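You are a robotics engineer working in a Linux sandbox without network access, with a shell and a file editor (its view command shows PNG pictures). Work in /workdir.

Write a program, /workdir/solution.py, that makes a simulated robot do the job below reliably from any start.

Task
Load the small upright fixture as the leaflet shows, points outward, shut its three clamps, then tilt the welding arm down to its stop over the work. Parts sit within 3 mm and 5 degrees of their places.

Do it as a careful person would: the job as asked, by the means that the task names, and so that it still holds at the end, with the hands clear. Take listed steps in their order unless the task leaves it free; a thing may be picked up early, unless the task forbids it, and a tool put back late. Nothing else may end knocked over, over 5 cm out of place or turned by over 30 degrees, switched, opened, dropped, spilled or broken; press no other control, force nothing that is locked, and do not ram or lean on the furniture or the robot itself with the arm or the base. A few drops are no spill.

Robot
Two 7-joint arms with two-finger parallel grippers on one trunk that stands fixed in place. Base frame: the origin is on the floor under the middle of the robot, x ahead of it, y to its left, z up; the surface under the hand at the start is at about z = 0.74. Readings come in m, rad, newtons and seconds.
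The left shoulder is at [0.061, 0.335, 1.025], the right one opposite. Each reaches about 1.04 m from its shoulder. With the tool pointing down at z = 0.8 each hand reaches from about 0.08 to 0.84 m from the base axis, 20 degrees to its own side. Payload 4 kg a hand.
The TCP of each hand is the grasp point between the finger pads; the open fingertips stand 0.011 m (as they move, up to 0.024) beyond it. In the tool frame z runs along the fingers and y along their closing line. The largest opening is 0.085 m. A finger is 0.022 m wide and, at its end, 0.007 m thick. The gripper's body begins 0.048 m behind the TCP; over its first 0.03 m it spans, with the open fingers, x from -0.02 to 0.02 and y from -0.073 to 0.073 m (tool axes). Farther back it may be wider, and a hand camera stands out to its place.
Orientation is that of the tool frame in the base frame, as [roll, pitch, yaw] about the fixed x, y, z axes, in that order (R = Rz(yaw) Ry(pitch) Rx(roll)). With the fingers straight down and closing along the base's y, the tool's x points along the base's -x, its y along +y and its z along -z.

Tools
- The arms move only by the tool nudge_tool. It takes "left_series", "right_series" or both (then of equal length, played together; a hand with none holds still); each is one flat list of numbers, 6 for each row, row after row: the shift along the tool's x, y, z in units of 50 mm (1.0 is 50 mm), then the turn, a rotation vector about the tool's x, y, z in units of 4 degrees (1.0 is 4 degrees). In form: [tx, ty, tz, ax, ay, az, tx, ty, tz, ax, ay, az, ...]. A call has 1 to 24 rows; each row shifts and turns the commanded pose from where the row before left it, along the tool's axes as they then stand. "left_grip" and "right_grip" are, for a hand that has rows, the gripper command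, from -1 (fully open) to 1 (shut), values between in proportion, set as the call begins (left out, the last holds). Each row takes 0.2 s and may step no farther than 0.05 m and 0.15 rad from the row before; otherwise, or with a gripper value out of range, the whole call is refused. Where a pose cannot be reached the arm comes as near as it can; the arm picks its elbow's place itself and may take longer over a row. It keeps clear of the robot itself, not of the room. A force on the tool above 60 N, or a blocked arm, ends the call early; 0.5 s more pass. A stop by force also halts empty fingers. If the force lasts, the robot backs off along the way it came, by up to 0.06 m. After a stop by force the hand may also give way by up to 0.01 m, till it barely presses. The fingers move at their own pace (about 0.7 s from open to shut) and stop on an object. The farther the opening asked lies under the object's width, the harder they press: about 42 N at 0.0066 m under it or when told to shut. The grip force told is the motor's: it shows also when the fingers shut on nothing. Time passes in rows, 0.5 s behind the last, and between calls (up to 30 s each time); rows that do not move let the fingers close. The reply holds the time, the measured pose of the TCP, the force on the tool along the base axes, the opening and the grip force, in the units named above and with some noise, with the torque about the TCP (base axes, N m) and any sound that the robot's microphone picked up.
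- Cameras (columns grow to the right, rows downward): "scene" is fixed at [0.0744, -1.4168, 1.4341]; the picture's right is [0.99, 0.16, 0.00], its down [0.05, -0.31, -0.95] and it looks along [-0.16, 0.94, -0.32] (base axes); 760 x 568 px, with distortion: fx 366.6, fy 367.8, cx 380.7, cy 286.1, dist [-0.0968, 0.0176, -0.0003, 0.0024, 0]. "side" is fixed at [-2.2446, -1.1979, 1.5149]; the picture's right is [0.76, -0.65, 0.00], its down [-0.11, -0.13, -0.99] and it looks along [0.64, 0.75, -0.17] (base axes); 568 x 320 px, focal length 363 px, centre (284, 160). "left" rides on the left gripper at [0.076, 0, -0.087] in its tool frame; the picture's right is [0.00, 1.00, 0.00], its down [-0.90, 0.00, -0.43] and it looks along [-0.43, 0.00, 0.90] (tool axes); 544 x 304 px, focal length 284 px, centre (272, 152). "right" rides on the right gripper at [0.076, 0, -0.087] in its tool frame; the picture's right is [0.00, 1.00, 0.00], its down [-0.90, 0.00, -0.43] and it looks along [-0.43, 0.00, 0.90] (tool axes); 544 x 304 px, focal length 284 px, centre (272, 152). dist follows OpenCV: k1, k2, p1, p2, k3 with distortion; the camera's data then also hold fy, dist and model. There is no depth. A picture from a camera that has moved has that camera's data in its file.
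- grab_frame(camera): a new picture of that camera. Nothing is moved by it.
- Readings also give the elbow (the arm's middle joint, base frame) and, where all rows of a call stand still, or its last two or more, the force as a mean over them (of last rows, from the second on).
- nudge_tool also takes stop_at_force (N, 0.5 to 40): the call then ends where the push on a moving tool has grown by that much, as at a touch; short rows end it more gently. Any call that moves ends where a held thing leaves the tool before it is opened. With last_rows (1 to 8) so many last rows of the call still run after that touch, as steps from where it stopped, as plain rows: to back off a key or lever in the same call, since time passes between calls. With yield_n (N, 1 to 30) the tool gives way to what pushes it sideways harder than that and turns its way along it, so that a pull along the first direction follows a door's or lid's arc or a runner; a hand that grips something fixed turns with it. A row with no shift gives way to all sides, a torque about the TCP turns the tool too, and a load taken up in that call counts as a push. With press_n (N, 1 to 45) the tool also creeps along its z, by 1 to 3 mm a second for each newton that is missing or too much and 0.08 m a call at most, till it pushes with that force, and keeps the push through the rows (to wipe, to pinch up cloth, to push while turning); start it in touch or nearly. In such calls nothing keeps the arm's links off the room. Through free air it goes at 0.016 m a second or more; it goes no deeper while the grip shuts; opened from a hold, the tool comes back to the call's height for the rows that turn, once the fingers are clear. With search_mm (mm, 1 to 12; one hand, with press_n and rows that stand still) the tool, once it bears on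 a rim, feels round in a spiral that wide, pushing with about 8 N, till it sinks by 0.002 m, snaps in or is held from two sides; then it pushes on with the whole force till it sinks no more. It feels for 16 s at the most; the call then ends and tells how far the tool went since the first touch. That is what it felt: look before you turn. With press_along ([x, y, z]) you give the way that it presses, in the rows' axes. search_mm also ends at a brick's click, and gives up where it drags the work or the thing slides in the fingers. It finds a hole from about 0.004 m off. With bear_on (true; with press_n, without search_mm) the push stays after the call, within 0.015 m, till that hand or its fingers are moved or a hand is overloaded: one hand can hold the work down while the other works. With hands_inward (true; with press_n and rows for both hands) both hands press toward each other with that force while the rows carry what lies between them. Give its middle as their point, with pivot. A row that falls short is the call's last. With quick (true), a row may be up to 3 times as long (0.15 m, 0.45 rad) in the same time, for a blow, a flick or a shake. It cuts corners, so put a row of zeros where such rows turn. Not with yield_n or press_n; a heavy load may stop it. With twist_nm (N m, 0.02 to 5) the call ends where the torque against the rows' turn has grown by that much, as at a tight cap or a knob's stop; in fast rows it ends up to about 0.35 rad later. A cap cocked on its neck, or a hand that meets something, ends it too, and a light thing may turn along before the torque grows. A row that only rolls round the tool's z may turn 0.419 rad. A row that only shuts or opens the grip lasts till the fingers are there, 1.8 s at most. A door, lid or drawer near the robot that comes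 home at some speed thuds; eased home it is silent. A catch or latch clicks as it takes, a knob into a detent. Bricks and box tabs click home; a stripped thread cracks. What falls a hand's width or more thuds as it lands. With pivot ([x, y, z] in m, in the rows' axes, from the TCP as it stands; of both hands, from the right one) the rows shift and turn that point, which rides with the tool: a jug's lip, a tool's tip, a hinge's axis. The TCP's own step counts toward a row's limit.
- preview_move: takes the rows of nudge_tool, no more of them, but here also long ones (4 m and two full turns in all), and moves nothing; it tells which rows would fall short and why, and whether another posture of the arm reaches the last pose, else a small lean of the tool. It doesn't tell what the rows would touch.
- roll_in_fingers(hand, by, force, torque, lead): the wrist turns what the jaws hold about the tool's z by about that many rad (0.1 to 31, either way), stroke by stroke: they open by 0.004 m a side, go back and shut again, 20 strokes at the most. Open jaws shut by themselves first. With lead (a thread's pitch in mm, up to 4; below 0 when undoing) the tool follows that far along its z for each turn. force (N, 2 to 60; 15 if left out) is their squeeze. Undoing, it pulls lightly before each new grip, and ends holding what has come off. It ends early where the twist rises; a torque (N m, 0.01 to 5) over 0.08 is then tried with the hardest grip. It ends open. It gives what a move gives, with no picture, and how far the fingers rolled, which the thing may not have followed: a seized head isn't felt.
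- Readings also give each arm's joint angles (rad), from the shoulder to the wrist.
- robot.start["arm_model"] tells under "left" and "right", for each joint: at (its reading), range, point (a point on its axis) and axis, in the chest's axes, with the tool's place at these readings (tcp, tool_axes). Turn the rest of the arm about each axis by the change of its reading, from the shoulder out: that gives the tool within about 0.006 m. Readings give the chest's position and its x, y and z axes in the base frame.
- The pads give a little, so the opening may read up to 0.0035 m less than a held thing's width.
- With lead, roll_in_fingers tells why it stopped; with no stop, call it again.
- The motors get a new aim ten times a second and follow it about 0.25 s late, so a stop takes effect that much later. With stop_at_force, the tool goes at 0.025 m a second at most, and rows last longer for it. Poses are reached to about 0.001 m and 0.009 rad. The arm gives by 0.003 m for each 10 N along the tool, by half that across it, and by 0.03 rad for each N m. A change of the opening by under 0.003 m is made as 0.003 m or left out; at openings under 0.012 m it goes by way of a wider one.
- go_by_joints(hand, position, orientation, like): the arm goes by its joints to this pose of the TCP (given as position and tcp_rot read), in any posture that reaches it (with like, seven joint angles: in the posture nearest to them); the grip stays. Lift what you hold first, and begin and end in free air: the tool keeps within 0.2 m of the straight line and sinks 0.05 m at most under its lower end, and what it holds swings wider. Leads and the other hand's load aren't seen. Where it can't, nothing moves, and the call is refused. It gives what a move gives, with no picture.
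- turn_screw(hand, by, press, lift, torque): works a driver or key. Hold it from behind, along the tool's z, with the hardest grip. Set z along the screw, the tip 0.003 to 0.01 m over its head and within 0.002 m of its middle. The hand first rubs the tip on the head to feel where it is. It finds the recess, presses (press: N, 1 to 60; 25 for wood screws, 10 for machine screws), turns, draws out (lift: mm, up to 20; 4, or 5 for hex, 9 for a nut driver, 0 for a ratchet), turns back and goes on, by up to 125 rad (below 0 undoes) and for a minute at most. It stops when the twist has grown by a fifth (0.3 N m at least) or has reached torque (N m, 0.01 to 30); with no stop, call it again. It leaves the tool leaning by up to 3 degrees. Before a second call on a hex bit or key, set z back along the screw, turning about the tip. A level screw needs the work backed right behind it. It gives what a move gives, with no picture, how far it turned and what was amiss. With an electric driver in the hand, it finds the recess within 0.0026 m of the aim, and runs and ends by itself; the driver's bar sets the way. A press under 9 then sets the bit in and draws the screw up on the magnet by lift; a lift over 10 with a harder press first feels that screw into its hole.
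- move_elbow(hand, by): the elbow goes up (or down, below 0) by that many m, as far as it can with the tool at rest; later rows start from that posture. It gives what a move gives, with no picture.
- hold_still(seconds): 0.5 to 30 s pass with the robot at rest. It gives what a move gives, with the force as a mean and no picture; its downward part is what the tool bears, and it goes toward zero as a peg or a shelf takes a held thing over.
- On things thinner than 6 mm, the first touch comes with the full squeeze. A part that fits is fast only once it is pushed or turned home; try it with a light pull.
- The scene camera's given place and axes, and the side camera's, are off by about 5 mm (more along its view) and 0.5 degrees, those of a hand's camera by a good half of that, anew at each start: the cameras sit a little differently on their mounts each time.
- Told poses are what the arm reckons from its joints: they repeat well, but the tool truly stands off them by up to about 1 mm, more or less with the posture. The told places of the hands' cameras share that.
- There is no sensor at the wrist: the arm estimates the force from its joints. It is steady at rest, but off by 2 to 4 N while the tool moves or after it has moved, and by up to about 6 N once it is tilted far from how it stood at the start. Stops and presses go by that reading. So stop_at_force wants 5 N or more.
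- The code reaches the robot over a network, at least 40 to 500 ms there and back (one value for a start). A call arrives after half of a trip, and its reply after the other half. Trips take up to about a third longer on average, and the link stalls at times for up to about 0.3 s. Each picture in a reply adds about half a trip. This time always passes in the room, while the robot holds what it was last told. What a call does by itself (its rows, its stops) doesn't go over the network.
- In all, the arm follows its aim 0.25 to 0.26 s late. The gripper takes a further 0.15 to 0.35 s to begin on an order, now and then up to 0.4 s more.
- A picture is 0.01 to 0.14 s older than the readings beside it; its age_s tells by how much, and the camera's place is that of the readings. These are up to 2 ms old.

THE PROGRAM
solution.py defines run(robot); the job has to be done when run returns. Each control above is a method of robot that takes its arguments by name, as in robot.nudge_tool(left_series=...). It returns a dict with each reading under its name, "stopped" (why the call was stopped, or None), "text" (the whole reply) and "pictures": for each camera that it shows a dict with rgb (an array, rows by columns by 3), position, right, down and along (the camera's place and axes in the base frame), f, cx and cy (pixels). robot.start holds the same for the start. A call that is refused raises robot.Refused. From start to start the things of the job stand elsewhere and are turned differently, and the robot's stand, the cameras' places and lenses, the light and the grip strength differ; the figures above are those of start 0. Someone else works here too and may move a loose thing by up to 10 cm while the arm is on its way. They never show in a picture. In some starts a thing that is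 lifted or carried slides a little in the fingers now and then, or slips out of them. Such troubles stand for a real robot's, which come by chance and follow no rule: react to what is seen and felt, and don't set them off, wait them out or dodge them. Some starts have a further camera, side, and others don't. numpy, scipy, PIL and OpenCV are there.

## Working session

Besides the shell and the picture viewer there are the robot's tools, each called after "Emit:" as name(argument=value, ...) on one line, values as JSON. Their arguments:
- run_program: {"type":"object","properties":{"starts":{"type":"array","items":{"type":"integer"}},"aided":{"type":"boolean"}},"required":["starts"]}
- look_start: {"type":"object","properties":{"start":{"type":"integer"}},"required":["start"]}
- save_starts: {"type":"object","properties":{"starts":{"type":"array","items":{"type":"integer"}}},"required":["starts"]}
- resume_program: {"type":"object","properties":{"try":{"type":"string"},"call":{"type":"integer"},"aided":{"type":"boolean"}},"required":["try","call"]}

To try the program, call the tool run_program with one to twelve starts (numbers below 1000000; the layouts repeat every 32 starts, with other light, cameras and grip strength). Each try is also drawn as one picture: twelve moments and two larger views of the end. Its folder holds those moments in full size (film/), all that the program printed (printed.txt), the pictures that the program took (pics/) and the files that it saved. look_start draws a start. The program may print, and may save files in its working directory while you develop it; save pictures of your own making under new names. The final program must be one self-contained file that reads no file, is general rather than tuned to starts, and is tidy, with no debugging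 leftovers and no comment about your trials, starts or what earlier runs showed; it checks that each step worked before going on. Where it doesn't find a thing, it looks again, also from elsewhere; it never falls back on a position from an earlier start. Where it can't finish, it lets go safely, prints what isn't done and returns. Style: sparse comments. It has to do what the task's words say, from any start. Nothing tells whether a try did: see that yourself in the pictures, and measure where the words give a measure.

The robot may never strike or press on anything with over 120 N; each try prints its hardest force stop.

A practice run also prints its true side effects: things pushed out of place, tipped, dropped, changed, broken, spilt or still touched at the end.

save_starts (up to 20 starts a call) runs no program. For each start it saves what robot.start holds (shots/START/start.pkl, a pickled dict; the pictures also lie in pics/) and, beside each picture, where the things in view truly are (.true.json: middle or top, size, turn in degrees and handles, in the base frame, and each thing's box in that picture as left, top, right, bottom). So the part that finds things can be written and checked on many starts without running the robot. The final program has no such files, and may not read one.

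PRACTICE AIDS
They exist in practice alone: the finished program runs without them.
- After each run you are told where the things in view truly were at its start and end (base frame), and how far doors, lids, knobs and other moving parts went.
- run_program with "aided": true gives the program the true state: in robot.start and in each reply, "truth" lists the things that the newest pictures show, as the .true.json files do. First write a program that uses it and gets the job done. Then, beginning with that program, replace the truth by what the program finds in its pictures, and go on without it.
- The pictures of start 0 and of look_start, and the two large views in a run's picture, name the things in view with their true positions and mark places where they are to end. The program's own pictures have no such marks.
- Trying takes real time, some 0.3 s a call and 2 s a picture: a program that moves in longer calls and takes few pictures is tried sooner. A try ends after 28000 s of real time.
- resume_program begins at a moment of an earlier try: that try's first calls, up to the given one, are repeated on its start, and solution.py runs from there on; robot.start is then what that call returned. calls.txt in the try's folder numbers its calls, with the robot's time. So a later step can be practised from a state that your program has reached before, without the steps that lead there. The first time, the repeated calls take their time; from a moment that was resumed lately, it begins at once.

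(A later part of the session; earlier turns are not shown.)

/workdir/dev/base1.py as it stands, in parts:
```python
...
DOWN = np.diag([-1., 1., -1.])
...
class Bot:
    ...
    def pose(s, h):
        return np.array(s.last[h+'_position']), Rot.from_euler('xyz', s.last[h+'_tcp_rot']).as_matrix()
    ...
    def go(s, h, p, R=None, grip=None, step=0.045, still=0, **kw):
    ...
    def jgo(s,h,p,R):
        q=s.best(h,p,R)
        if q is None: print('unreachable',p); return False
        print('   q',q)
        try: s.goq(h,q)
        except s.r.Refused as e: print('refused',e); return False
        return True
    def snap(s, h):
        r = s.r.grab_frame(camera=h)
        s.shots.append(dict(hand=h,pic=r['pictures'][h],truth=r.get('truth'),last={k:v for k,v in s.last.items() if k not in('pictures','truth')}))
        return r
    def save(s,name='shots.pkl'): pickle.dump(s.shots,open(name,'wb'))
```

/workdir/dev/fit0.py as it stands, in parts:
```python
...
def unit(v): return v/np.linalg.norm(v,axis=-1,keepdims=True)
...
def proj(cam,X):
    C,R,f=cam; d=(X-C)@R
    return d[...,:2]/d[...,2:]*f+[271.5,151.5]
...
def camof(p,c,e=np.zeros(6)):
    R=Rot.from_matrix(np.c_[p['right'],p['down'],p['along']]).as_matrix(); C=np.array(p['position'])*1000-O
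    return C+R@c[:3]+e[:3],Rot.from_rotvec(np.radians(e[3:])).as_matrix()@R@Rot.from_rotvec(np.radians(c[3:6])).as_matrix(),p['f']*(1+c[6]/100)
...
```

View /tmp/a.png

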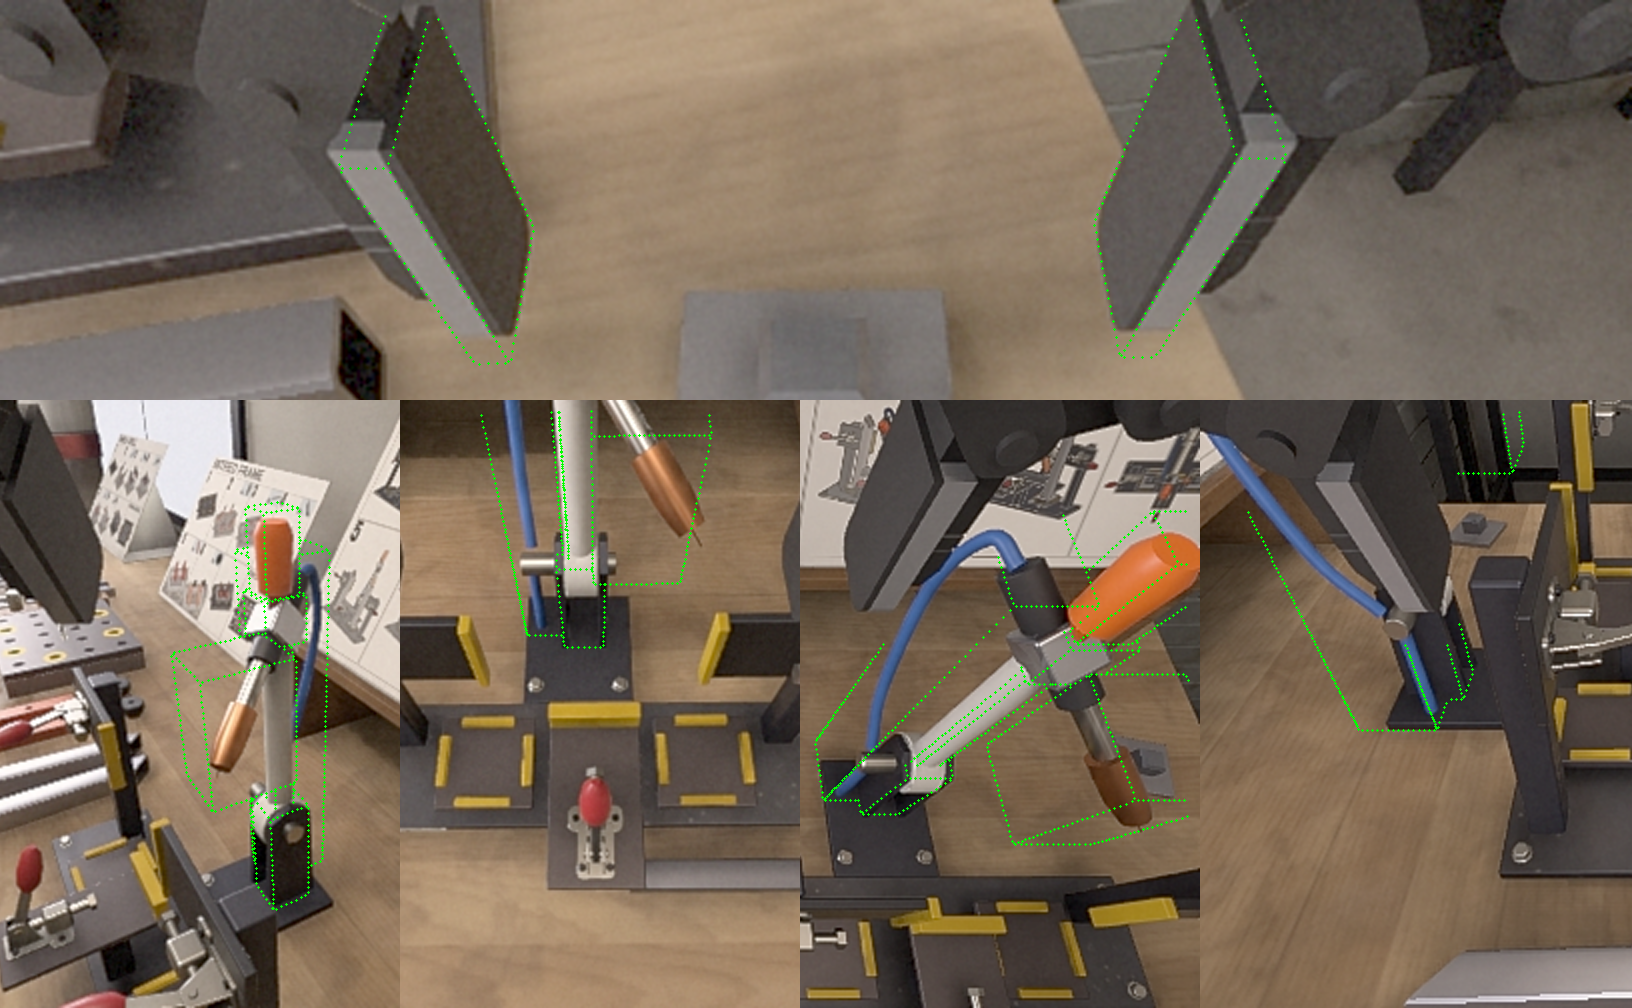

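```bash
cd /workdir; cat > dev/t1.py <<'E'
import sys; sys.path.insert(0,'dev')
from fit0 import *
import fixfit
S=fixfit.S
P,cal,per=pickle.load(open('dev/fix2.pkl','rb'))
C0=np.array([76.8,0,-86.5]);R0=Rot.from_euler('xyz',[-25.42,0,90],degrees=True).as_matrix()
c=cal['right'];cam=(C0+R0@c[:3],R0@Rot.from_rotvec(np.radians(c[3:6])).as_matrix(),283.5*(1+c[6]/100));print(cam[0])
def ray(u,v,sc=3): return cam[1]@np.array([(544-u/sc-272)/cam[2],(304-v/sc-152)/cam[2],1])
for n,u,v in[('near tip L',513,334),('far tip L',532,232),('near tip R',1116,328),('far tip R',1097,224),('far top L',430,10)]:
    d=ray(u,v);y=42.55*np.sign(d[1]);print(n,cam[0]+d*(y-cam[0][1])/d[1])
for n,u,v in[('gray top out L',329,151),('gray top in L',384,150),('gray tip out L',457,336),('gray tip in L',500,335),('gray top out R',1297,143),('gray top in R',1243,144),('gray tip out R',1171,328),('gray tip in R',1131,328)]:
    d=ray(u,v);print(n,cam[0]+d*(11-cam[0][0])/d[0])
E
python3 dev/t1.py
cat dev/base1.py > solution.py; cat >> solution.py <<'E'

import sys
def run(robot):
    sys.stdout=open('log.txt','w')
    b = Bot(robot); h='left'
    b.jgo(h,[0.36,0.2,1.1],DOWN)
    b.go(h,[0.25,0.2,0.9],DOWN,grip=1)
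    def show(t):
        p,R=b.pose(h); print(t,p*1000,np.degrees(Rot.from_matrix(R@DOWN.T).as_rotvec()).round(2),b.last[h+'_wrist_force'],b.last[h+'_torque'],b.last[h+'_opening'],b.last['time'],b.last['stopped'])
    def cam():
        p=b.snap(h)['pictures'][h]; Rm=Rot.from_euler('xyz',[-25.42,0,90],degrees=True).as_matrix(); R=np.c_[p['right'],p['down'],p['along']]@Rm.T
        print('   cam',p['position']*1000-R@[76.8,0,-86.5],np.degrees(Rot.from_matrix(R@DOWN.T).as_rotvec()).round(2))
    def nud(rows,**k):
        b.last=robot.nudge_tool(left_series=[float(x) for r in rows for x in r],**k)
    show('a'); cam()
    for i in range(3): b.last=robot.hold_still(seconds=0.5); show('hold'); cam()
    for i in range(3): nud([[0]*6]); show('zero')
    for i in range(6): nud([[0,0.3/50,0,0,0,0]]); show('y+.3')
    for i in range(6): nud([[0.3/50,0,0,0,0,0]]); show('x-.3')
    for i in range(5): nud([[0,0,0,0,0.1/4,0]]); show('ry+.1')
    for i in range(5): nud([[0,0,0,0,0,0.2/4]]); show('rz-.2')
    b.go(h,[0.25,0.2,0.775],DOWN); cam()
    nud([[0,0,2/50,0,0,0]]*12,stop_at_force=6); show('touch'); print(b.last['text'])
    for i in range(2): nud([[0]*6]*2); show('zero')
    for i in range(4): nud([[0,0,1/50,0,0,0]]); show('z-1')
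    for i in range(2): nud([[0]*6]*2); show('zero')
    b.last=robot.hold_still(seconds=1); show('hold')
    for i in range(7): nud([[0,0,-1/50,0,0,0]]); show('z+1')
    b.go(h,[0.25,0.2,0.85],DOWN)
    for g in(0.5,0.25,0,-0.5,-1): nud([[0]*6],left_grip=g); show(g); 
    b.last=robot.hold_still(seconds=1); show('hold')
    b.go(h,[0.25,0.2,0.765],DOWN)
    nud([[0,0,2/50,0,0,0]]*12,stop_at_force=6); show('touch open')
    for i in range(4): nud([[0,0,-1/50,0,0,0]]); show('z+1')
    b.go(h,[0.25,0.2,0.85],DOWN)
    b.save(); sys.stdout.flush()
E
```

```text
[ 76.95  -0.61 -90.24]
near tip L [ 9.2  42.55 10.67]
far tip L [-9.53 42.55 11.13]
near tip R [  9.81 -42.55   9.81]
far tip R [ -8.52 -42.55   9.51]
far top L [ -9.67  42.55 -26.03]
gray top out L [ 11.    49.19 -25.61]
gray top in L [ 11.    43.52 -25.67]
gray tip out L [11.   49.28  8.33]
gray tip in L [11.   43.27  8.19]
gray top out R [ 11.   -49.94 -25.26]
gray top in R [ 11.   -44.44 -25.2 ]
gray tip out R [ 11.   -49.43   8.18]
gray tip in R [ 11.   -43.89   8.08]
```

Emit:
run_program(starts=[0], aided=true)

```text
start 0: the program ran to its end; ended at 67 s after 67 calls; force stops 0; side effects: none; picture: runs/006_start0/film.png
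truly, at the start (base frame, m): spigot foot middle [0.288, -0.319, 0.751], turned -101.0 degrees; pointed upright middle [0.374, 0.133, 0.752], turned -88.0 degrees; spigot foot middle [0.536, -0.324, 0.751], turned 168.0 degrees; pointed upright middle [0.381, 0.19, 0.752], turned -92.0 degrees; short cross tube middle [0.31, -0.179, 0.75], turned -90.0 degrees; right fixture clamp plunger middle [0.386, -0.212, 0.892], slid to 0.0121 (shut -0.001, open 0.014); left fixture clamp plunger middle [0.386, 0.023, 0.892], slid to 0.0121 (shut -0.001, open 0.014); right fixture clamp lever middle [0.345, -0.229, 0.892], turned to 98.0 degrees (shut 0.0, open 98.0); left fixture clamp lever middle [0.345, 0.039, 0.892], turned to 98.0 degrees (shut 0.0, open 98.0); welding arm middle [0.509, -0.087, 0.932], turned to 0.0 degrees (shut 0.0, open 50.0); middle fixture clamp lever middle [0.326, -0.095, 0.862], turned to 98.0 degrees (shut 0.0, open 98.0); middle fixture clamp plunger middle [0.342, -0.095, 0.822], slid to 0.0121 (shut -0.001, open 0.014); leaflet middle [0.74, -0.098, 1.013], turned -90.0 degrees; star nut middle [0.485, 0.28, 0.751], turned -90.0 degrees; clamp bridge middle [0.365, 0.288, 0.748], turned -90.0 degrees
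truly, at the end (base frame, m): spigot foot middle [0.288, -0.319, 0.751], turned -101.0 degrees; pointed upright middle [0.374, 0.133, 0.752], turned -88.0 degrees; spigot foot middle [0.536, -0.324, 0.751], turned 168.0 degrees; pointed upright middle [0.381, 0.19, 0.752], turned -92.0 degrees; short cross tube middle [0.31, -0.179, 0.75], turned -90.0 degrees; clamp bridge middle [0.365, 0.288, 0.748], turned -90.0 degrees; left fixture clamp lever middle [0.345, 0.039, 0.892], turned to 98.0 degrees (shut 0.0, open 98.0); clamp bridge middle [0.365, 0.345, 0.748], turned -90.0 degrees; left fixture clamp plunger middle [0.386, 0.023, 0.892], slid to 0.0121 (shut -0.001, open 0.014); right fixture clamp plunger middle [0.386, -0.212, 0.892], slid to 0.0121 (shut -0.001, open 0.014); right fixture clamp lever middle [0.345, -0.229, 0.892], turned to 98.0 degrees (shut 0.0, open 98.0); middle fixture clamp lever middle [0.326, -0.095, 0.862], turned to 98.0 degrees (shut 0.0, open 98.0); welding arm middle [0.509, -0.087, 0.932], turned to 0.0 degrees (shut 0.0, open 50.0); middle fixture clamp plunger middle [0.342, -0.095, 0.822], slid to 0.0121 (shut -0.001, open 0.014); leaflet middle [0.74, -0.098, 1.013], turned -90.0 degrees
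truly, parts that move: right fixture clamp plunger slides from -1 (shut) to 14 (open) mm: 12.1 at the start, 12.1 to 12.1 on the way, 12.1 at the end; left fixture clamp plunger slides from -1 (shut) to 14 (open) mm: 12.1 at the start, 12.1 to 12.1 on the way, 12.1 at the end; right fixture clamp lever turns from 0 (shut) to 98 (open) degrees: 98 at the start, 98 to 98 on the way, 98 at the end; left fixture clamp lever turns from 0 (shut) to 98 (open) degrees: 98 at the start, 98 to 98 on the way, 98 at the end; welding arm turns from 0 (shut) to 50 (open) degrees: 0 at the start, 0 to 0 on the way, 0 at the end; middle fixture clamp lever turns from 0 (shut) to 98 (open) degrees: 98 at the start, 98 to 98 on the way, 98 at the end; middle fixture clamp plunger slides from -1 (shut) to 14 (open) mm: 12.1 at the start, 12.1 to 12.1 on the way, 12.1 at the end
```

```bash
cd /workdir; grep -v '^right\|^chest' runs/006_start0/log.txt | cut -c1-170
```

```text
   q [-0.7467  0.2205 -1.3865  1.6227  0.2175  1.48    2.4862]
goq left [0.36 0.2  1.1 ] err [-0.1  0.4  0.1] [-0.21  0.17  0.21] F [0.8, -2.1, 0.6] op 0.0851 t 3.4 None []
     dq [-0.0033 -0.0005  0.0025  0.0003 -0.0045 -0.      0.0028]
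go left [0.25 0.2  0.9 ] err [ 0.   1.2 -1.3] [ 0.09 -0.   -0.32] F [0.7, -0.3, 2.0] op 0.0 t 5.2 None []
a [250.  201.2 898.7] [ 0.09 -0.   -0.32] [0.7, -0.3, 2.0] [0.11, -0.02, -0.07] 0.0 5.2 None
   cam [250.4949 200.9178 898.9968] [ 0.01  0.   -0.37]
hold [250.6 200.5 899.4] [ 0.03 -0.11 -0.43] [0.3, -0.2, 1.8] [0.0, -0.06, -0.17] 0.0 6.5 None
   cam [250.8028 200.7067 899.1111] [-0.04 -0.   -0.4 ]
hold [250.6 200.5 899.4] [ 0.03 -0.11 -0.43] [0.3, -0.2, 1.8] [0.01, -0.06, -0.16] 0.0 7.8 None
   cam [250.8139 200.7178 899.1143] [-0.04 -0.01 -0.4 ]
hold [250.6 200.5 899.4] [ 0.03 -0.11 -0.43] [0.3, -0.2, 1.8] [0.01, -0.06, -0.16] 0.0 9.2 None
   cam [250.8139 200.7067 899.1143] [-0.04 -0.01 -0.4 ]
zero [250.6 200.5 899.4] [ 0.03 -0.11 -0.43] [0.3, -0.2, 1.9] [0.02, -0.06, -0.16] 0.0 10.2 None
zero [250.6 200.5 899.4] [ 0.03 -0.11 -0.43] [0.3, -0.1, 1.8] [0.01, -0.07, -0.16] 0.0 11.0 None
zero [250.6 200.5 899.4] [ 0.03 -0.11 -0.43] [0.4, -0.2, 1.8] [0.02, -0.06, -0.16] 0.0 11.8 None
y+.3 [250.6 200.5 899.4] [ 0.03 -0.11 -0.43] [0.4, -0.2, 1.8] [0.01, -0.06, -0.16] 0.0 12.7 None
y+.3 [250.3 201.3 899.1] [ 0.03 -0.11 -0.43] [0.4, -1.0, 1.8] [0.14, -0.12, -0.17] 0.0 13.5 None
y+.3 [250.3 201.3 899.2] [ 0.03 -0.11 -0.43] [0.3, -1.0, 1.8] [0.14, -0.12, -0.16] 0.0 14.3 None
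y+.3 [250.3 201.3 899.2] [ 0.03 -0.11 -0.43] [0.3, -1.0, 1.7] [0.14, -0.12, -0.17] 0.0 15.1 None
y+.3 [250.3 201.3 899.2] [ 0.03 -0.11 -0.43] [0.2, -0.9, 1.8] [0.12, -0.13, -0.16] 0.0 16.0 None
y+.3 [250.8 202.4 899.4] [ 0.03 -0.11 -0.43] [0.3, -1.0, 1.2] [0.09, 0.0, -0.11] 0.0 16.8 None
x-.3 [250.8 202.4 899.4] [ 0.03 -0.11 -0.43] [0.3, -1.0, 1.2] [0.09, -0.01, -0.1] 0.0 17.6 None
x-.3 [249.9 202.2 899.3] [ 0.03 -0.11 -0.43] [0.5, -0.5, 1.4] [0.01, 0.08, -0.03] 0.0 18.4 None
x-.3 [250.  202.2 899.3] [ 0.03 -0.11 -0.43] [0.5, -0.6, 1.5] [0.02, 0.08, -0.02] 0.0 19.3 None
x-.3 [250.  202.2 899.3] [ 0.03 -0.11 -0.43] [0.4, -0.6, 1.5] [0.04, 0.07, -0.03] 0.0 20.1 None
x-.3 [250.  202.2 899.3] [ 0.03 -0.11 -0.43] [0.4, -0.6, 1.5] [0.03, 0.07, -0.02] 0.0 20.9 None
x-.3 [248.7 202.9 899.3] [ 0.03 -0.11 -0.43] [1.2, -1.0, 1.6] [0.24, 0.09, -0.12] 0.0 21.8 None
ry+.1 [248.7 202.8 899.3] [ 0.03 -0.11 -0.43] [1.2, -0.9, 1.6] [0.22, 0.09, -0.1] 0.0 22.6 None
ry+.1 [248.7 202.8 899.3] [ 0.03 -0.11 -0.43] [1.2, -0.8, 1.6] [0.21, 0.09, -0.11] 0.0 23.4 None
ry+.1 [248.7 202.8 899.3] [ 0.03 -0.11 -0.43] [1.2, -0.9, 1.7] [0.23, 0.08, -0.11] 0.0 24.2 None
ry+.1 [248.7 202.8 899.3] [ 0.03 -0.11 -0.43] [1.2, -0.9, 1.6] [0.22, 0.1, -0.12] 0.0 25.1 None
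ry+.1 [248.8 202.8 899.4] [-0.09  0.4  -0.43] [0.3, 0.0, 1.7] [0.09, 0.01, 0.07] 0.0 25.9 None
rz-.2 [248.8 202.8 899.3] [-0.09  0.4  -0.43] [0.4, 0.0, 1.7] [0.09, 0.02, 0.07] 0.0 26.7 None
rz-.2 [248.8 202.8 899.3] [-0.09  0.4  -0.43] [0.5, 0.0, 1.6] [0.1, 0.02, 0.07] 0.0 27.5 None
rz-.2 [248.9 202.9 899.3] [-0.09  0.4  -0.89] [0.7, -0.1, 1.5] [0.08, 0.01, -0.07] 0.0 28.4 None
rz-.2 [248.8 202.8 899.3] [-0.09  0.4  -0.89] [0.7, -0.1, 1.5] [0.1, 0.01, -0.07] 0.0 29.2 None
rz-.2 [248.8 202.8 899.3] [-0.09  0.4  -0.89] [0.7, -0.1, 1.5] [0.08, 0.02, -0.06] 0.0 30.0 None
go left [0.25  0.2   0.775] err [ 0.6 -0.2  0. ] [ 0.21 -0.06 -0.32] F [1.0, -1.7, 2.4] op 0.0 t 32.0 None []
   cam [251.3422 199.9259 774.8085] [ 0.14 -0.09 -0.28]
touch [250.2 199.7 763.9] [ 0.09 -0.17 -0.32] [-0.2, -1.5, 3.4] [0.06, -0.12, 0.02] 0.0 34.3 stopped in row 8 (left hand): the force on the tool changed by as much as was
time: 34.3
left_position: [0.2502, 0.1997, 0.7639]
left_tcp_rot: [3.14, 0.003, 3.136]
left_wrist_force: [-0.2, -1.5, 3.4]
left_torque: [0.06, -0.12, 0.02]
left_opening: 0.0
left_grasp_force: 33.4
left_joint angles: [-0.079, 0.81, -0.991, 2.532, 1.461, 0.66, 0.984]
left_elbow: [0.3599, 0.3621, 1.3191]
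left joints allow a turn about the tool's z of: [2.094, -4.189]
stopped in row 8 (left hand): the force on the tool changed by as much as was asked; the commanded pose now lies on the row's line, as far along as the tool got
zero [250.3 200.  764. ] [ 0.09 -0.17 -0.32] [-0.6, -1.2, 3.0] [0.07, -0.14, 0.03] 0.0 35.4 None
zero [250.3 200.  764. ] [ 0.09 -0.17 -0.32] [-0.5, -1.0, 3.0] [0.06, -0.13, 0.02] 0.0 36.4 None
z-1 [250.6 200.  763.9] [ 0.09 -0.29 -0.21] [-0.4, -1.0, 5.8] [0.22, -0.2, -0.07] 0.0 37.2 None
z-1 [250.6 200.  763.9] [ 0.21 -0.23 -0.21] [-0.7, -0.8, 9.8] [0.21, -0.16, -0.08] 0.0 38.0 None
z-1 [250.7 200.  763.9] [ 0.21 -0.23 -0.32] [-1.1, -0.5, 13.1] [0.19, -0.11, -0.07] 0.0 38.9 None
z-1 [250.7 200.  763.9] [ 0.21 -0.23 -0.32] [-0.9, 0.0, 16.5] [0.17, -0.1, -0.07] 0.0 39.7 None
zero [250.7 200.  763.9] [ 0.09 -0.23 -0.32] [-0.8, 0.0, 16.7] [0.14, -0.11, -0.06] 0.0 40.7 None
zero [250.7 200.  763.9] [ 0.09 -0.23 -0.32] [-0.8, 0.0, 16.7] [0.15, -0.1, -0.06] 0.0 41.8 None
hold [250.7 200.  763.9] [ 0.09 -0.23 -0.32] [-0.8, 0.0, 16.7] [0.16, -0.1, -0.06] 0.0 43.4 None
z+1 [250.7 200.  763.9] [ 0.21 -0.23 -0.32] [-1.2, -0.2, 13.0] [0.16, -0.09, -0.06] 0.0 44.2 None
z+1 [250.7 200.  763.9] [ 0.21 -0.23 -0.32] [-1.0, -0.5, 9.5] [0.15, -0.12, -0.06] 0.0 45.0 None
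z+1 [250.7 200.  763.9] [ 0.21 -0.23 -0.32] [-1.0, -0.7, 6.3] [0.14, -0.14, -0.03] 0.0 45.9 None
z+1 [250.6 199.9 764. ] [ 0.09 -0.23 -0.21] [-0.9, -1.3, 3.2] [0.18, -0.23, 0.01] 0.0 46.7 None
z+1 [250.6 200.2 765.1] [ 0.09 -0.23 -0.21] [-1.3, -1.6, 2.4] [0.27, -0.23, -0.04] 0.0 47.5 None
z+1 [250.6 199.9 766.1] [ 0.09 -0.23 -0.21] [-1.2, -1.4, 1.7] [0.19, -0.25, -0.07] 0.0 48.3 None
z+1 [250.5 200.3 767. ] [ 0.09 -0.23 -0.21] [-1.0, -1.5, 1.5] [0.25, -0.26, 0.03] 0.0 49.2 None
go left [0.25 0.2  0.85] err [-0.2 -0.3  0.2] [-0.03  0.   -0.32] F [-0.1, -1.5, 1.9] op 0.0 t 50.5 None []
0.5 [249.7 199.6 850.2] [-0.15  0.   -0.32] [-0.4, -1.8, 1.7] [0.48, 0.01, -0.09] 0.0207 51.7 None
0.25 [249.7 199.6 850.2] [-0.03  0.   -0.32] [-0.4, -1.8, 1.7] [0.48, 0.01, -0.08] 0.0318 53.0 None
0 [249.7 199.6 850.2] [-0.03  0.   -0.32] [-0.5, -1.8, 1.7] [0.49, 0.01, -0.1] 0.0429 54.3 None
-0.5 [249.7 199.6 850.2] [-0.03  0.   -0.32] [-0.5, -1.8, 1.6] [0.5, 0.0, -0.08] 0.064 55.5 None
-1 [249.7 199.6 850.2] [-0.03  0.   -0.32] [-0.5, -1.8, 1.6] [0.5, 0.0, -0.08] 0.0847 56.9 None
hold [249.7 199.6 850.2] [-0.03  0.   -0.32] [-0.5, -1.7, 1.6] [0.5, -0.01, -0.09] 0.0847 58.5 None
go left [0.25  0.2   0.765] err [-0.2  0.1  0.3] [0.21 0.17 0.21] F [0.4, -0.2, 1.3] op 0.0847 t 59.7 None []
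touch open [251.  199.9 751.1] [0.03 0.11 0.32] [-1.0, 1.0, 2.2] [-0.1, -0.18, -0.05] 0.0851 62.2 stopped in row 10 (left hand): the force on the tool changed by as much 
z+1 [249.9 199.8 752.2] [0.09 0.23 0.21] [-0.7, 0.4, 0.3] [0.12, -0.21, -0.1] 0.0847 63.1 None
z+1 [250.  199.9 753. ] [0.09 0.23 0.21] [-1.0, 0.8, -0.2] [0.06, -0.21, -0.16] 0.0847 63.9 None
z+1 [250.2 199.9 754. ] [0.09 0.23 0.21] [-0.9, 0.8, -0.4] [-0.1, -0.23, -0.15] 0.0847 64.7 None
z+1 [250.  200.8 755.1] [0.09 0.23 0.21] [-0.1, -0.4, -0.6] [0.09, -0.23, -0.05] 0.0847 65.5 None
go left [0.25 0.2  0.85] err [-0.4 -0.5  0.2] [-0.09  0.11  0.21] F [0.9, -1.1, 0.8] op 0.0847 t 66.8 None []
```

```bash
cd /workdir; cat > dev/t2.py <<'E'
import sys,json; sys.path.insert(0,'dev')
from fit0 import *
import fixfit
S=fixfit.S
P,cal,per=pickle.load(open('dev/fix2.pkl','rb'));o=np.array([P['ox'],P['oy'],P['oz']])
p0=pickle.load(open('shots/0/start.pkl','rb'))['pictures']
cams={'11':camof(S[11]['pic'],cal['right']),'0':camof(S[0]['pic'],cal['right']),'L':camof(p0['left'],cal['left'])}
def tri(name,obs,sc=2):
    A=0;b=0;R=[]
    for k,u,v in obs:
        c=cams[k];R.append((c[0],unit(c[1]@np.array([(544-u/sc-272)/c[2],(304-v/sc-152)/c[2],1]))))
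    for c,d in R: M=np.eye(3)-np.outer(d,d);A=A+M;b=b+M@c
    x=np.linalg.solve(A,b); print(name,x-o,'res',np.array([np.linalg.norm(np.cross(x-c,d)) for c,d in R]))
tri('handle top',[('11',524,122),('L',1060,153)]);tri('handle bot',[('11',524,198),('L',973,228)]);tri('torch tip',[('11',468,378),('0',650,145),('L',1029,431)])
tri('sleeve top',[('11',553,190),('L',905,170)]);tri('cable apex',[('11',560,170),('L',883,140)]);tri('collar',[('11',512,255),('L',973,297)])
for h in('left','right'):
    M=[]
    for s in range(22):
        st=pickle.load(open(f'shots/{s}/start.pkl','rb'));p=st['pictures'][h];R=Rot.from_euler('xyz',st[h+'_tcp_rot']).as_matrix();t=np.array(st[h+'_position'])
        M.append(np.r_[R.T@(p['position']-t)*1000,np.degrees(Rot.from_matrix(R.T@np.c_[p['right'],p['down'],p['along']]).as_euler('xyz'))])
    M=np.array(M);print(h,M.mean(0),M.std(0))
# colour of wood / parts / fixture
for s in range(0,22,2):
    st=pickle.load(open(f'shots/{s}/start.pkl','rb'));T=json.load(open(f'shots/{s}/pics/000_right.true.json'))['things']
    for h in('left','right'):
        p=st['pictures'][h];im=cv2.GaussianBlur(p['rgb'].astype(np.float32),(0,0),1)+6;L=np.log(im);f=np.dstack([L[...,0]-L[...,2],L[...,1]-(L[...,0]+L[...,2])/2,L.mean(2)])
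        w=f[150:0:-1][(f[150:0:-1,:,0]>.3)&(f[150:0:-1,:,2]>3.7)];out=f'{s} {h[0]} wood {np.median(w,0)} p5,95 {np.percentile(w[:,0],[5,95])}'
        for t in T:
            if t['name'] in('pointed upright','short cross tube') or 'foot' in t['name']:
                u,v=proj((np.array(p['position']),np.c_[p['right'],p['down'],p['along']],283.5),np.array(t['centre'])+[0,0,.01]).round().astype(int)
                if 0<=u<544 and 0<=v<190: out+=f" {t['name'][1]}({f[v,u,0]:.2f},{f[v,u,2]:.1f})"
        print(out)
E
python3 dev/t2.py
```

```text
handle top [126.26   9.22 315.83] res [0.45 0.45]
handle bot [124.64   9.12 267.79] res [0.57 0.57]
torch tip [ 51.91 -50.81 188.26] res [1.36 0.69 0.72]
sleeve top [159.03  27.83 263.02] res [0.8 0.8]
cable apex [171.17  39.63 271.75] res [0.27 0.27]
collar [106.08  -6.09 237.03] res [1.24 1.24]
left [ 76.48  -0.03 -86.28 -25.48  -0.02  90.  ] [0.23 0.31 0.14 0.07 0.06 0.07]
right [ 76.06  -0.15 -86.57 -25.48  -0.03  90.01] [0.53 0.5  0.2  0.07 0.07 0.07]
0 l wood [0.61 0.03 4.27] p5,95 [0.5  1.19] o(0.11,5.0) p(0.06,4.1) o(0.09,4.8)
0 r wood [0.6  0.03 4.52] p5,95 [0.38 0.98] p(0.07,5.2) o(0.01,5.4) p(0.05,4.5) h(0.12,4.6)
2 l wood [0.54 0.03 4.57] p5,95 [0.44 1.14] p(-0.00,4.2) o(0.07,4.7) o(0.07,4.9) h(0.07,4.1)
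2 r wood [0.53 0.03 4.6 ] p5,95 [0.42 0.57] p(-0.02,4.6) o(-0.03,4.9) h(0.04,4.7)
4 l wood [0.55 0.03 4.72] p5,95 [0.41 1.25] o(0.09,5.5) o(0.07,5.2) h(0.06,4.5)
4 r wood [0.49 0.05 4.6 ] p5,95 [0.39 0.88] o(0.13,4.9) p(-0.03,5.1) o(-0.10,4.9) h(-0.02,4.3)
6 l wood [0.56 0.05 4.35] p5,95 [0.42 1.26] p(0.07,3.9) o(0.13,4.9) o(0.10,4.9) h(0.12,4.5)
6 r wood [0.6  0.05 4.46] p5,95 [0.3  0.87] p(0.11,4.3) o(0.04,4.9) p(0.11,5.2) h(0.08,4.7)
8 l wood [0.47 0.04 4.66] p5,95 [0.38 0.85] h(0.03,4.5)
8 r wood [0.51 0.03 4.49] p5,95 [0.38 0.61] p(-0.00,4.5) h(-0.06,4.6)
10 l wood [0.61 0.04 4.48] p5,95 [0.31 1.  ] o(0.13,4.7) p(0.10,4.4) o(0.10,4.8) h(0.16,4.4)
10 r wood [0.58 0.02 4.26] p5,95 [0.31 0.69] p(0.11,4.7) h(0.15,4.7)
12 l wood [0.56 0.05 4.32] p5,95 [0.48 1.26] p(0.02,4.1) o(0.08,4.6) o(0.08,4.6) h(0.08,4.6)
12 r wood [0.54 0.05 4.42] p5,95 [0.42 1.08] o(0.08,3.1) p(-0.01,4.5)
14 l wood [0.5  0.05 4.44] p5,95 [0.41 1.03] o(0.03,4.6) o(-0.00,4.6)
14 r wood [0.43 0.05 4.55] p5,95 [0.36 0.65] p(-0.05,4.6) o(0.00,4.0) o(-0.04,3.5) h(0.03,4.1)
16 l wood [0.65 0.05 4.5 ] p5,95 [0.35 1.25] o(0.19,4.6) p(0.14,4.2) o(0.17,4.7) h(0.19,4.6)
16 r wood [0.48 0.07 4.58] p5,95 [0.39 0.74] p(-0.04,4.8) o(0.25,3.2) h(-0.04,4.6)
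18 l wood [0.56 0.02 4.41] p5,95 [0.45 0.64] o(0.09,4.5) o(0.06,4.5) h(0.11,4.0)
18 r wood [0.54 0.04 4.57] p5,95 [0.41 0.61] o(0.61,4.0) p(0.02,4.9) o(-0.10,5.0) h(0.06,4.5)
20 l wood [0.56 0.05 4.6 ] p5,95 [0.43 0.63] o(0.07,4.8) o(0.05,4.8) h(0.09,4.4)
20 r wood [0.49 0.06 4.64] p5,95 [0.38 0.55] o(-0.07,4.9) p(-0.02,4.9) o(-0.08,5.0) h(-0.01,4.4)
```

```bash
cd /workdir; ls; ls dev runs; cat dev/base1.py
```

```text
dev
pics
runs
shots
solution.py
start0
dev:
base0.py
base1.py
carve.py
fingfit.py
fit0.py
fix.pkl
fix2.pkl
fixfit.py
kin0.py
lay.py
mont.py
partfit.py
shots.py
t1.py
t2.py
tri.py

runs:
003_start0
004_start0
005_start0
006_start0
import numpy as np, pickle, time
from scipy.spatial.transform import Rotation as Rot
np.set_printoptions(precision=4,suppress=True,linewidth=170)
DOWN = np.diag([-1., 1., -1.])
def rz(a): return Rot.from_euler('z', a, degrees=True).as_matrix()
def ry(a): return Rot.from_euler('y', a, degrees=True).as_matrix()
def rx(a): return Rot.from_euler('x', a, degrees=True).as_matrix()
def unit(v): return v/np.linalg.norm(v,axis=-1,keepdims=True)
def wrap(a): return (a+np.pi)%(2*np.pi)-np.pi
class Kin:
    def __init__(s,st,h):
        m=st['arm_model'][h]; s.q0=np.array(m['at']); c=np.array(st['chest position'])
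        s.p=np.array(m['point'])+c; s.w=unit(np.array(m['axis']))
        s.t=np.array(m['tcp'])+c; s.R=Rot.from_matrix(np.array(m['tool_axes']).T).as_matrix(); s.lim=np.array(m['range'])
        s.K=np.array([np.cross(np.eye(3),w) for w in s.w])
        p,R,P,W=s.fk(np.zeros(7)); s.sign=np.where(np.arange(7)%2,np.sign(W[0,:,1]),np.sign(W[0,:,2])); s.R0=R[0]
        s.S=P[0,1]; s.L1=P[0,3,2]-P[0,1,2]; s.L2=P[0,5,2]-P[0,3,2]; s.L3=p[0,2]-P[0,5,2]
    def fk(s,q):
        d=np.atleast_2d(q)-s.q0; n=len(d); R=np.tile(np.eye(3),(n,1,1)); t=np.zeros((n,3)); P=np.zeros((n,7,3)); W=P.copy()
        for i in range(7):
            P[:,i]=R@s.p[i]+t; W[:,i]=R@s.w[i]
            R=R@(np.eye(3)+np.sin(d[:,i,None,None])*s.K[i]+(1-np.cos(d[:,i,None,None]))*(s.K[i]@s.K[i]))
            t=P[:,i]-R@s.p[i]
        return R@s.t+t,R@s.R,P,W
    def refine(s,q,p,R,n=3):
        for _ in range(n):
            pc,Rc,P,W=s.fk(q); J=np.concatenate([np.cross(W,pc[:,None]-P),W],2)
            e=np.concatenate([p-pc,Rot.from_matrix(R@Rc.transpose(0,2,1)).as_rotvec()],1)
            q=q+(J@np.linalg.solve(J.transpose(0,2,1)@J+1e-5*np.eye(6),e[...,None]))[...,0]
        return q,np.linalg.norm(s.fk(q)[0]-p,axis=1)
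    def postures(s,p,R):
        v=p-s.L3*R[:,2]-s.S; d=np.linalg.norm(v)
        c=(d*d-s.L1**2-s.L2**2)/(2*s.L1*s.L2)
        if abs(c)>0.995: return np.zeros((0,7)),np.zeros(0)
        q4=np.arccos(c); u=v/d; a=(s.L1**2-s.L2**2+d*d)/(2*d); r=np.sqrt(s.L1**2-a*a)
        up=unit(np.array([0,0,1.])-u*u[2]); out=[];sw=[]
        def zyz(M):
            a,b,c=np.arctan2(M[1,2],M[0,2]),np.arccos(np.clip(M[2,2],-1,1)),np.arctan2(M[2,1],-M[2,0])
            return [(a,b,c),(a+np.pi,-b,c+np.pi)]
        for psi in np.radians(np.arange(-75,76,15)):
            E=a*u+r*(np.cos(psi)*up+np.sin(psi)*np.cross(u,up)); z=unit(E); x=unit(v-z*(v@z)); A=np.c_[x,np.cross(z,x),z]
            for sh in zyz(A):
                for wr in zyz((A@ry(np.degrees(q4))).T@R@s.R0.T):
                    out.append(wrap(np.r_[sh,q4,wr]*s.sign)); sw.append(psi)
        q,e=s.refine(np.array(out),p,R)
        ok=(e<1e-3)&(s.margin(q)>0.03)
        return q[ok],np.array(sw)[ok]
    def margin(s,q): return np.minimum(q-s.lim[:,0],s.lim[:,1]-q).min(-1)

class Bot:
    def __init__(s, robot):
        s.r = robot; s.last = robot.start; s.kin={h:Kin(robot.start,h) for h in('left','right')}; s.shots=[]
    def q(s,h): return np.array(s.last[h+'_joint angles'])
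    def pose(s, h):
        return np.array(s.last[h+'_position']), Rot.from_euler('xyz', s.last[h+'_tcp_rot']).as_matrix()
    def rows(s, p0, R0, p1, R1, step=0.045, turn=0.14):
        rv = Rot.from_matrix(R0.T @ R1).as_rotvec()
        n = max(1, int(np.ceil(max(np.linalg.norm(p1-p0)/step, np.linalg.norm(rv)/turn))))
        out = []; R = R0
        for i in range(n):
            out.append(list(R.T @ (p1-p0)/n/0.05) + list(np.degrees(rv/n)/4))
            R = R @ Rot.from_rotvec(rv/n).as_matrix()
        return out
    def rep(s,tag,h,p,R):
        p1,R1=s.pose(h)
        extra=[l for l in s.last['text'].split('\n') if not l.startswith(('left_','right_','time','chest','left joints','right joints'))]
        print(tag,h,np.round(p,4),'err',np.round((p1-p)*1000,1),np.round(np.degrees(Rot.from_matrix(R1@R.T).as_rotvec()),2),'F',s.last[h+'_wrist_force'],'op',s.last[h+'_opening'],'t',s.last['time'],s.last['stopped'],extra)
    def go(s, h, p, R=None, grip=None, step=0.045, still=0, **kw):
        p0, R0 = s.pose(h); p=np.array(p,float)
        R = R0 if R is None else R
        rows = s.rows(p0, R0, p, R, step)+[[0]*6]*still
        for i in range(0, len(rows), 24):
            a = {h+'_series': [float(x) for r in rows[i:i+24] for x in r]}
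            if grip is not None: a[h+'_grip'] = grip
            s.last = s.r.nudge_tool(**a, **kw)
            if s.last['stopped']: break
        s.rep('go',h,p,R)
        return s.last
    def goq(s,h,q):
        p,R,_,_=s.kin[h].fk(q)
        s.last=s.r.go_by_joints(hand=h,position=p[0].tolist(),orientation=Rot.from_matrix(R[0]).as_euler('xyz').tolist(),like=[float(x) for x in q])
        s.rep('goq',h,p[0],R[0]); print('     dq',s.q(h)-q)
    def best(s,h,p,R):
        k=s.kin[h]; q,sw=k.postures(np.array(p,float),R)
        if not len(q): return None
        c=np.abs(sw)+2*np.maximum(0,0.4-k.margin(q))*3+1.0*(np.abs(q[:,0])>1.7)+1.0*(np.abs(q[:,2])>1.7)+0.5*(np.abs(q[:,4])>1.9)+0.1*np.abs(q-s.q(h)).sum(1)
        return q[np.argmin(c)]
    def jgo(s,h,p,R):
        q=s.best(h,p,R)
        if q is None: print('unreachable',p); return False
        print('   q',q)
        try: s.goq(h,q)
        except s.r.Refused as e: print('refused',e); return False
        return True
    def snap(s, h):
        r = s.r.grab_frame(camera=h)
        s.shots.append(dict(hand=h,pic=r['pictures'][h],truth=r.get('truth'),last={k:v for k,v in s.last.items() if k not in('pictures','truth')}))
        return r
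    def save(s,name='shots.pkl'): pickle.dump(s.shots,open(name,'wb'))
```

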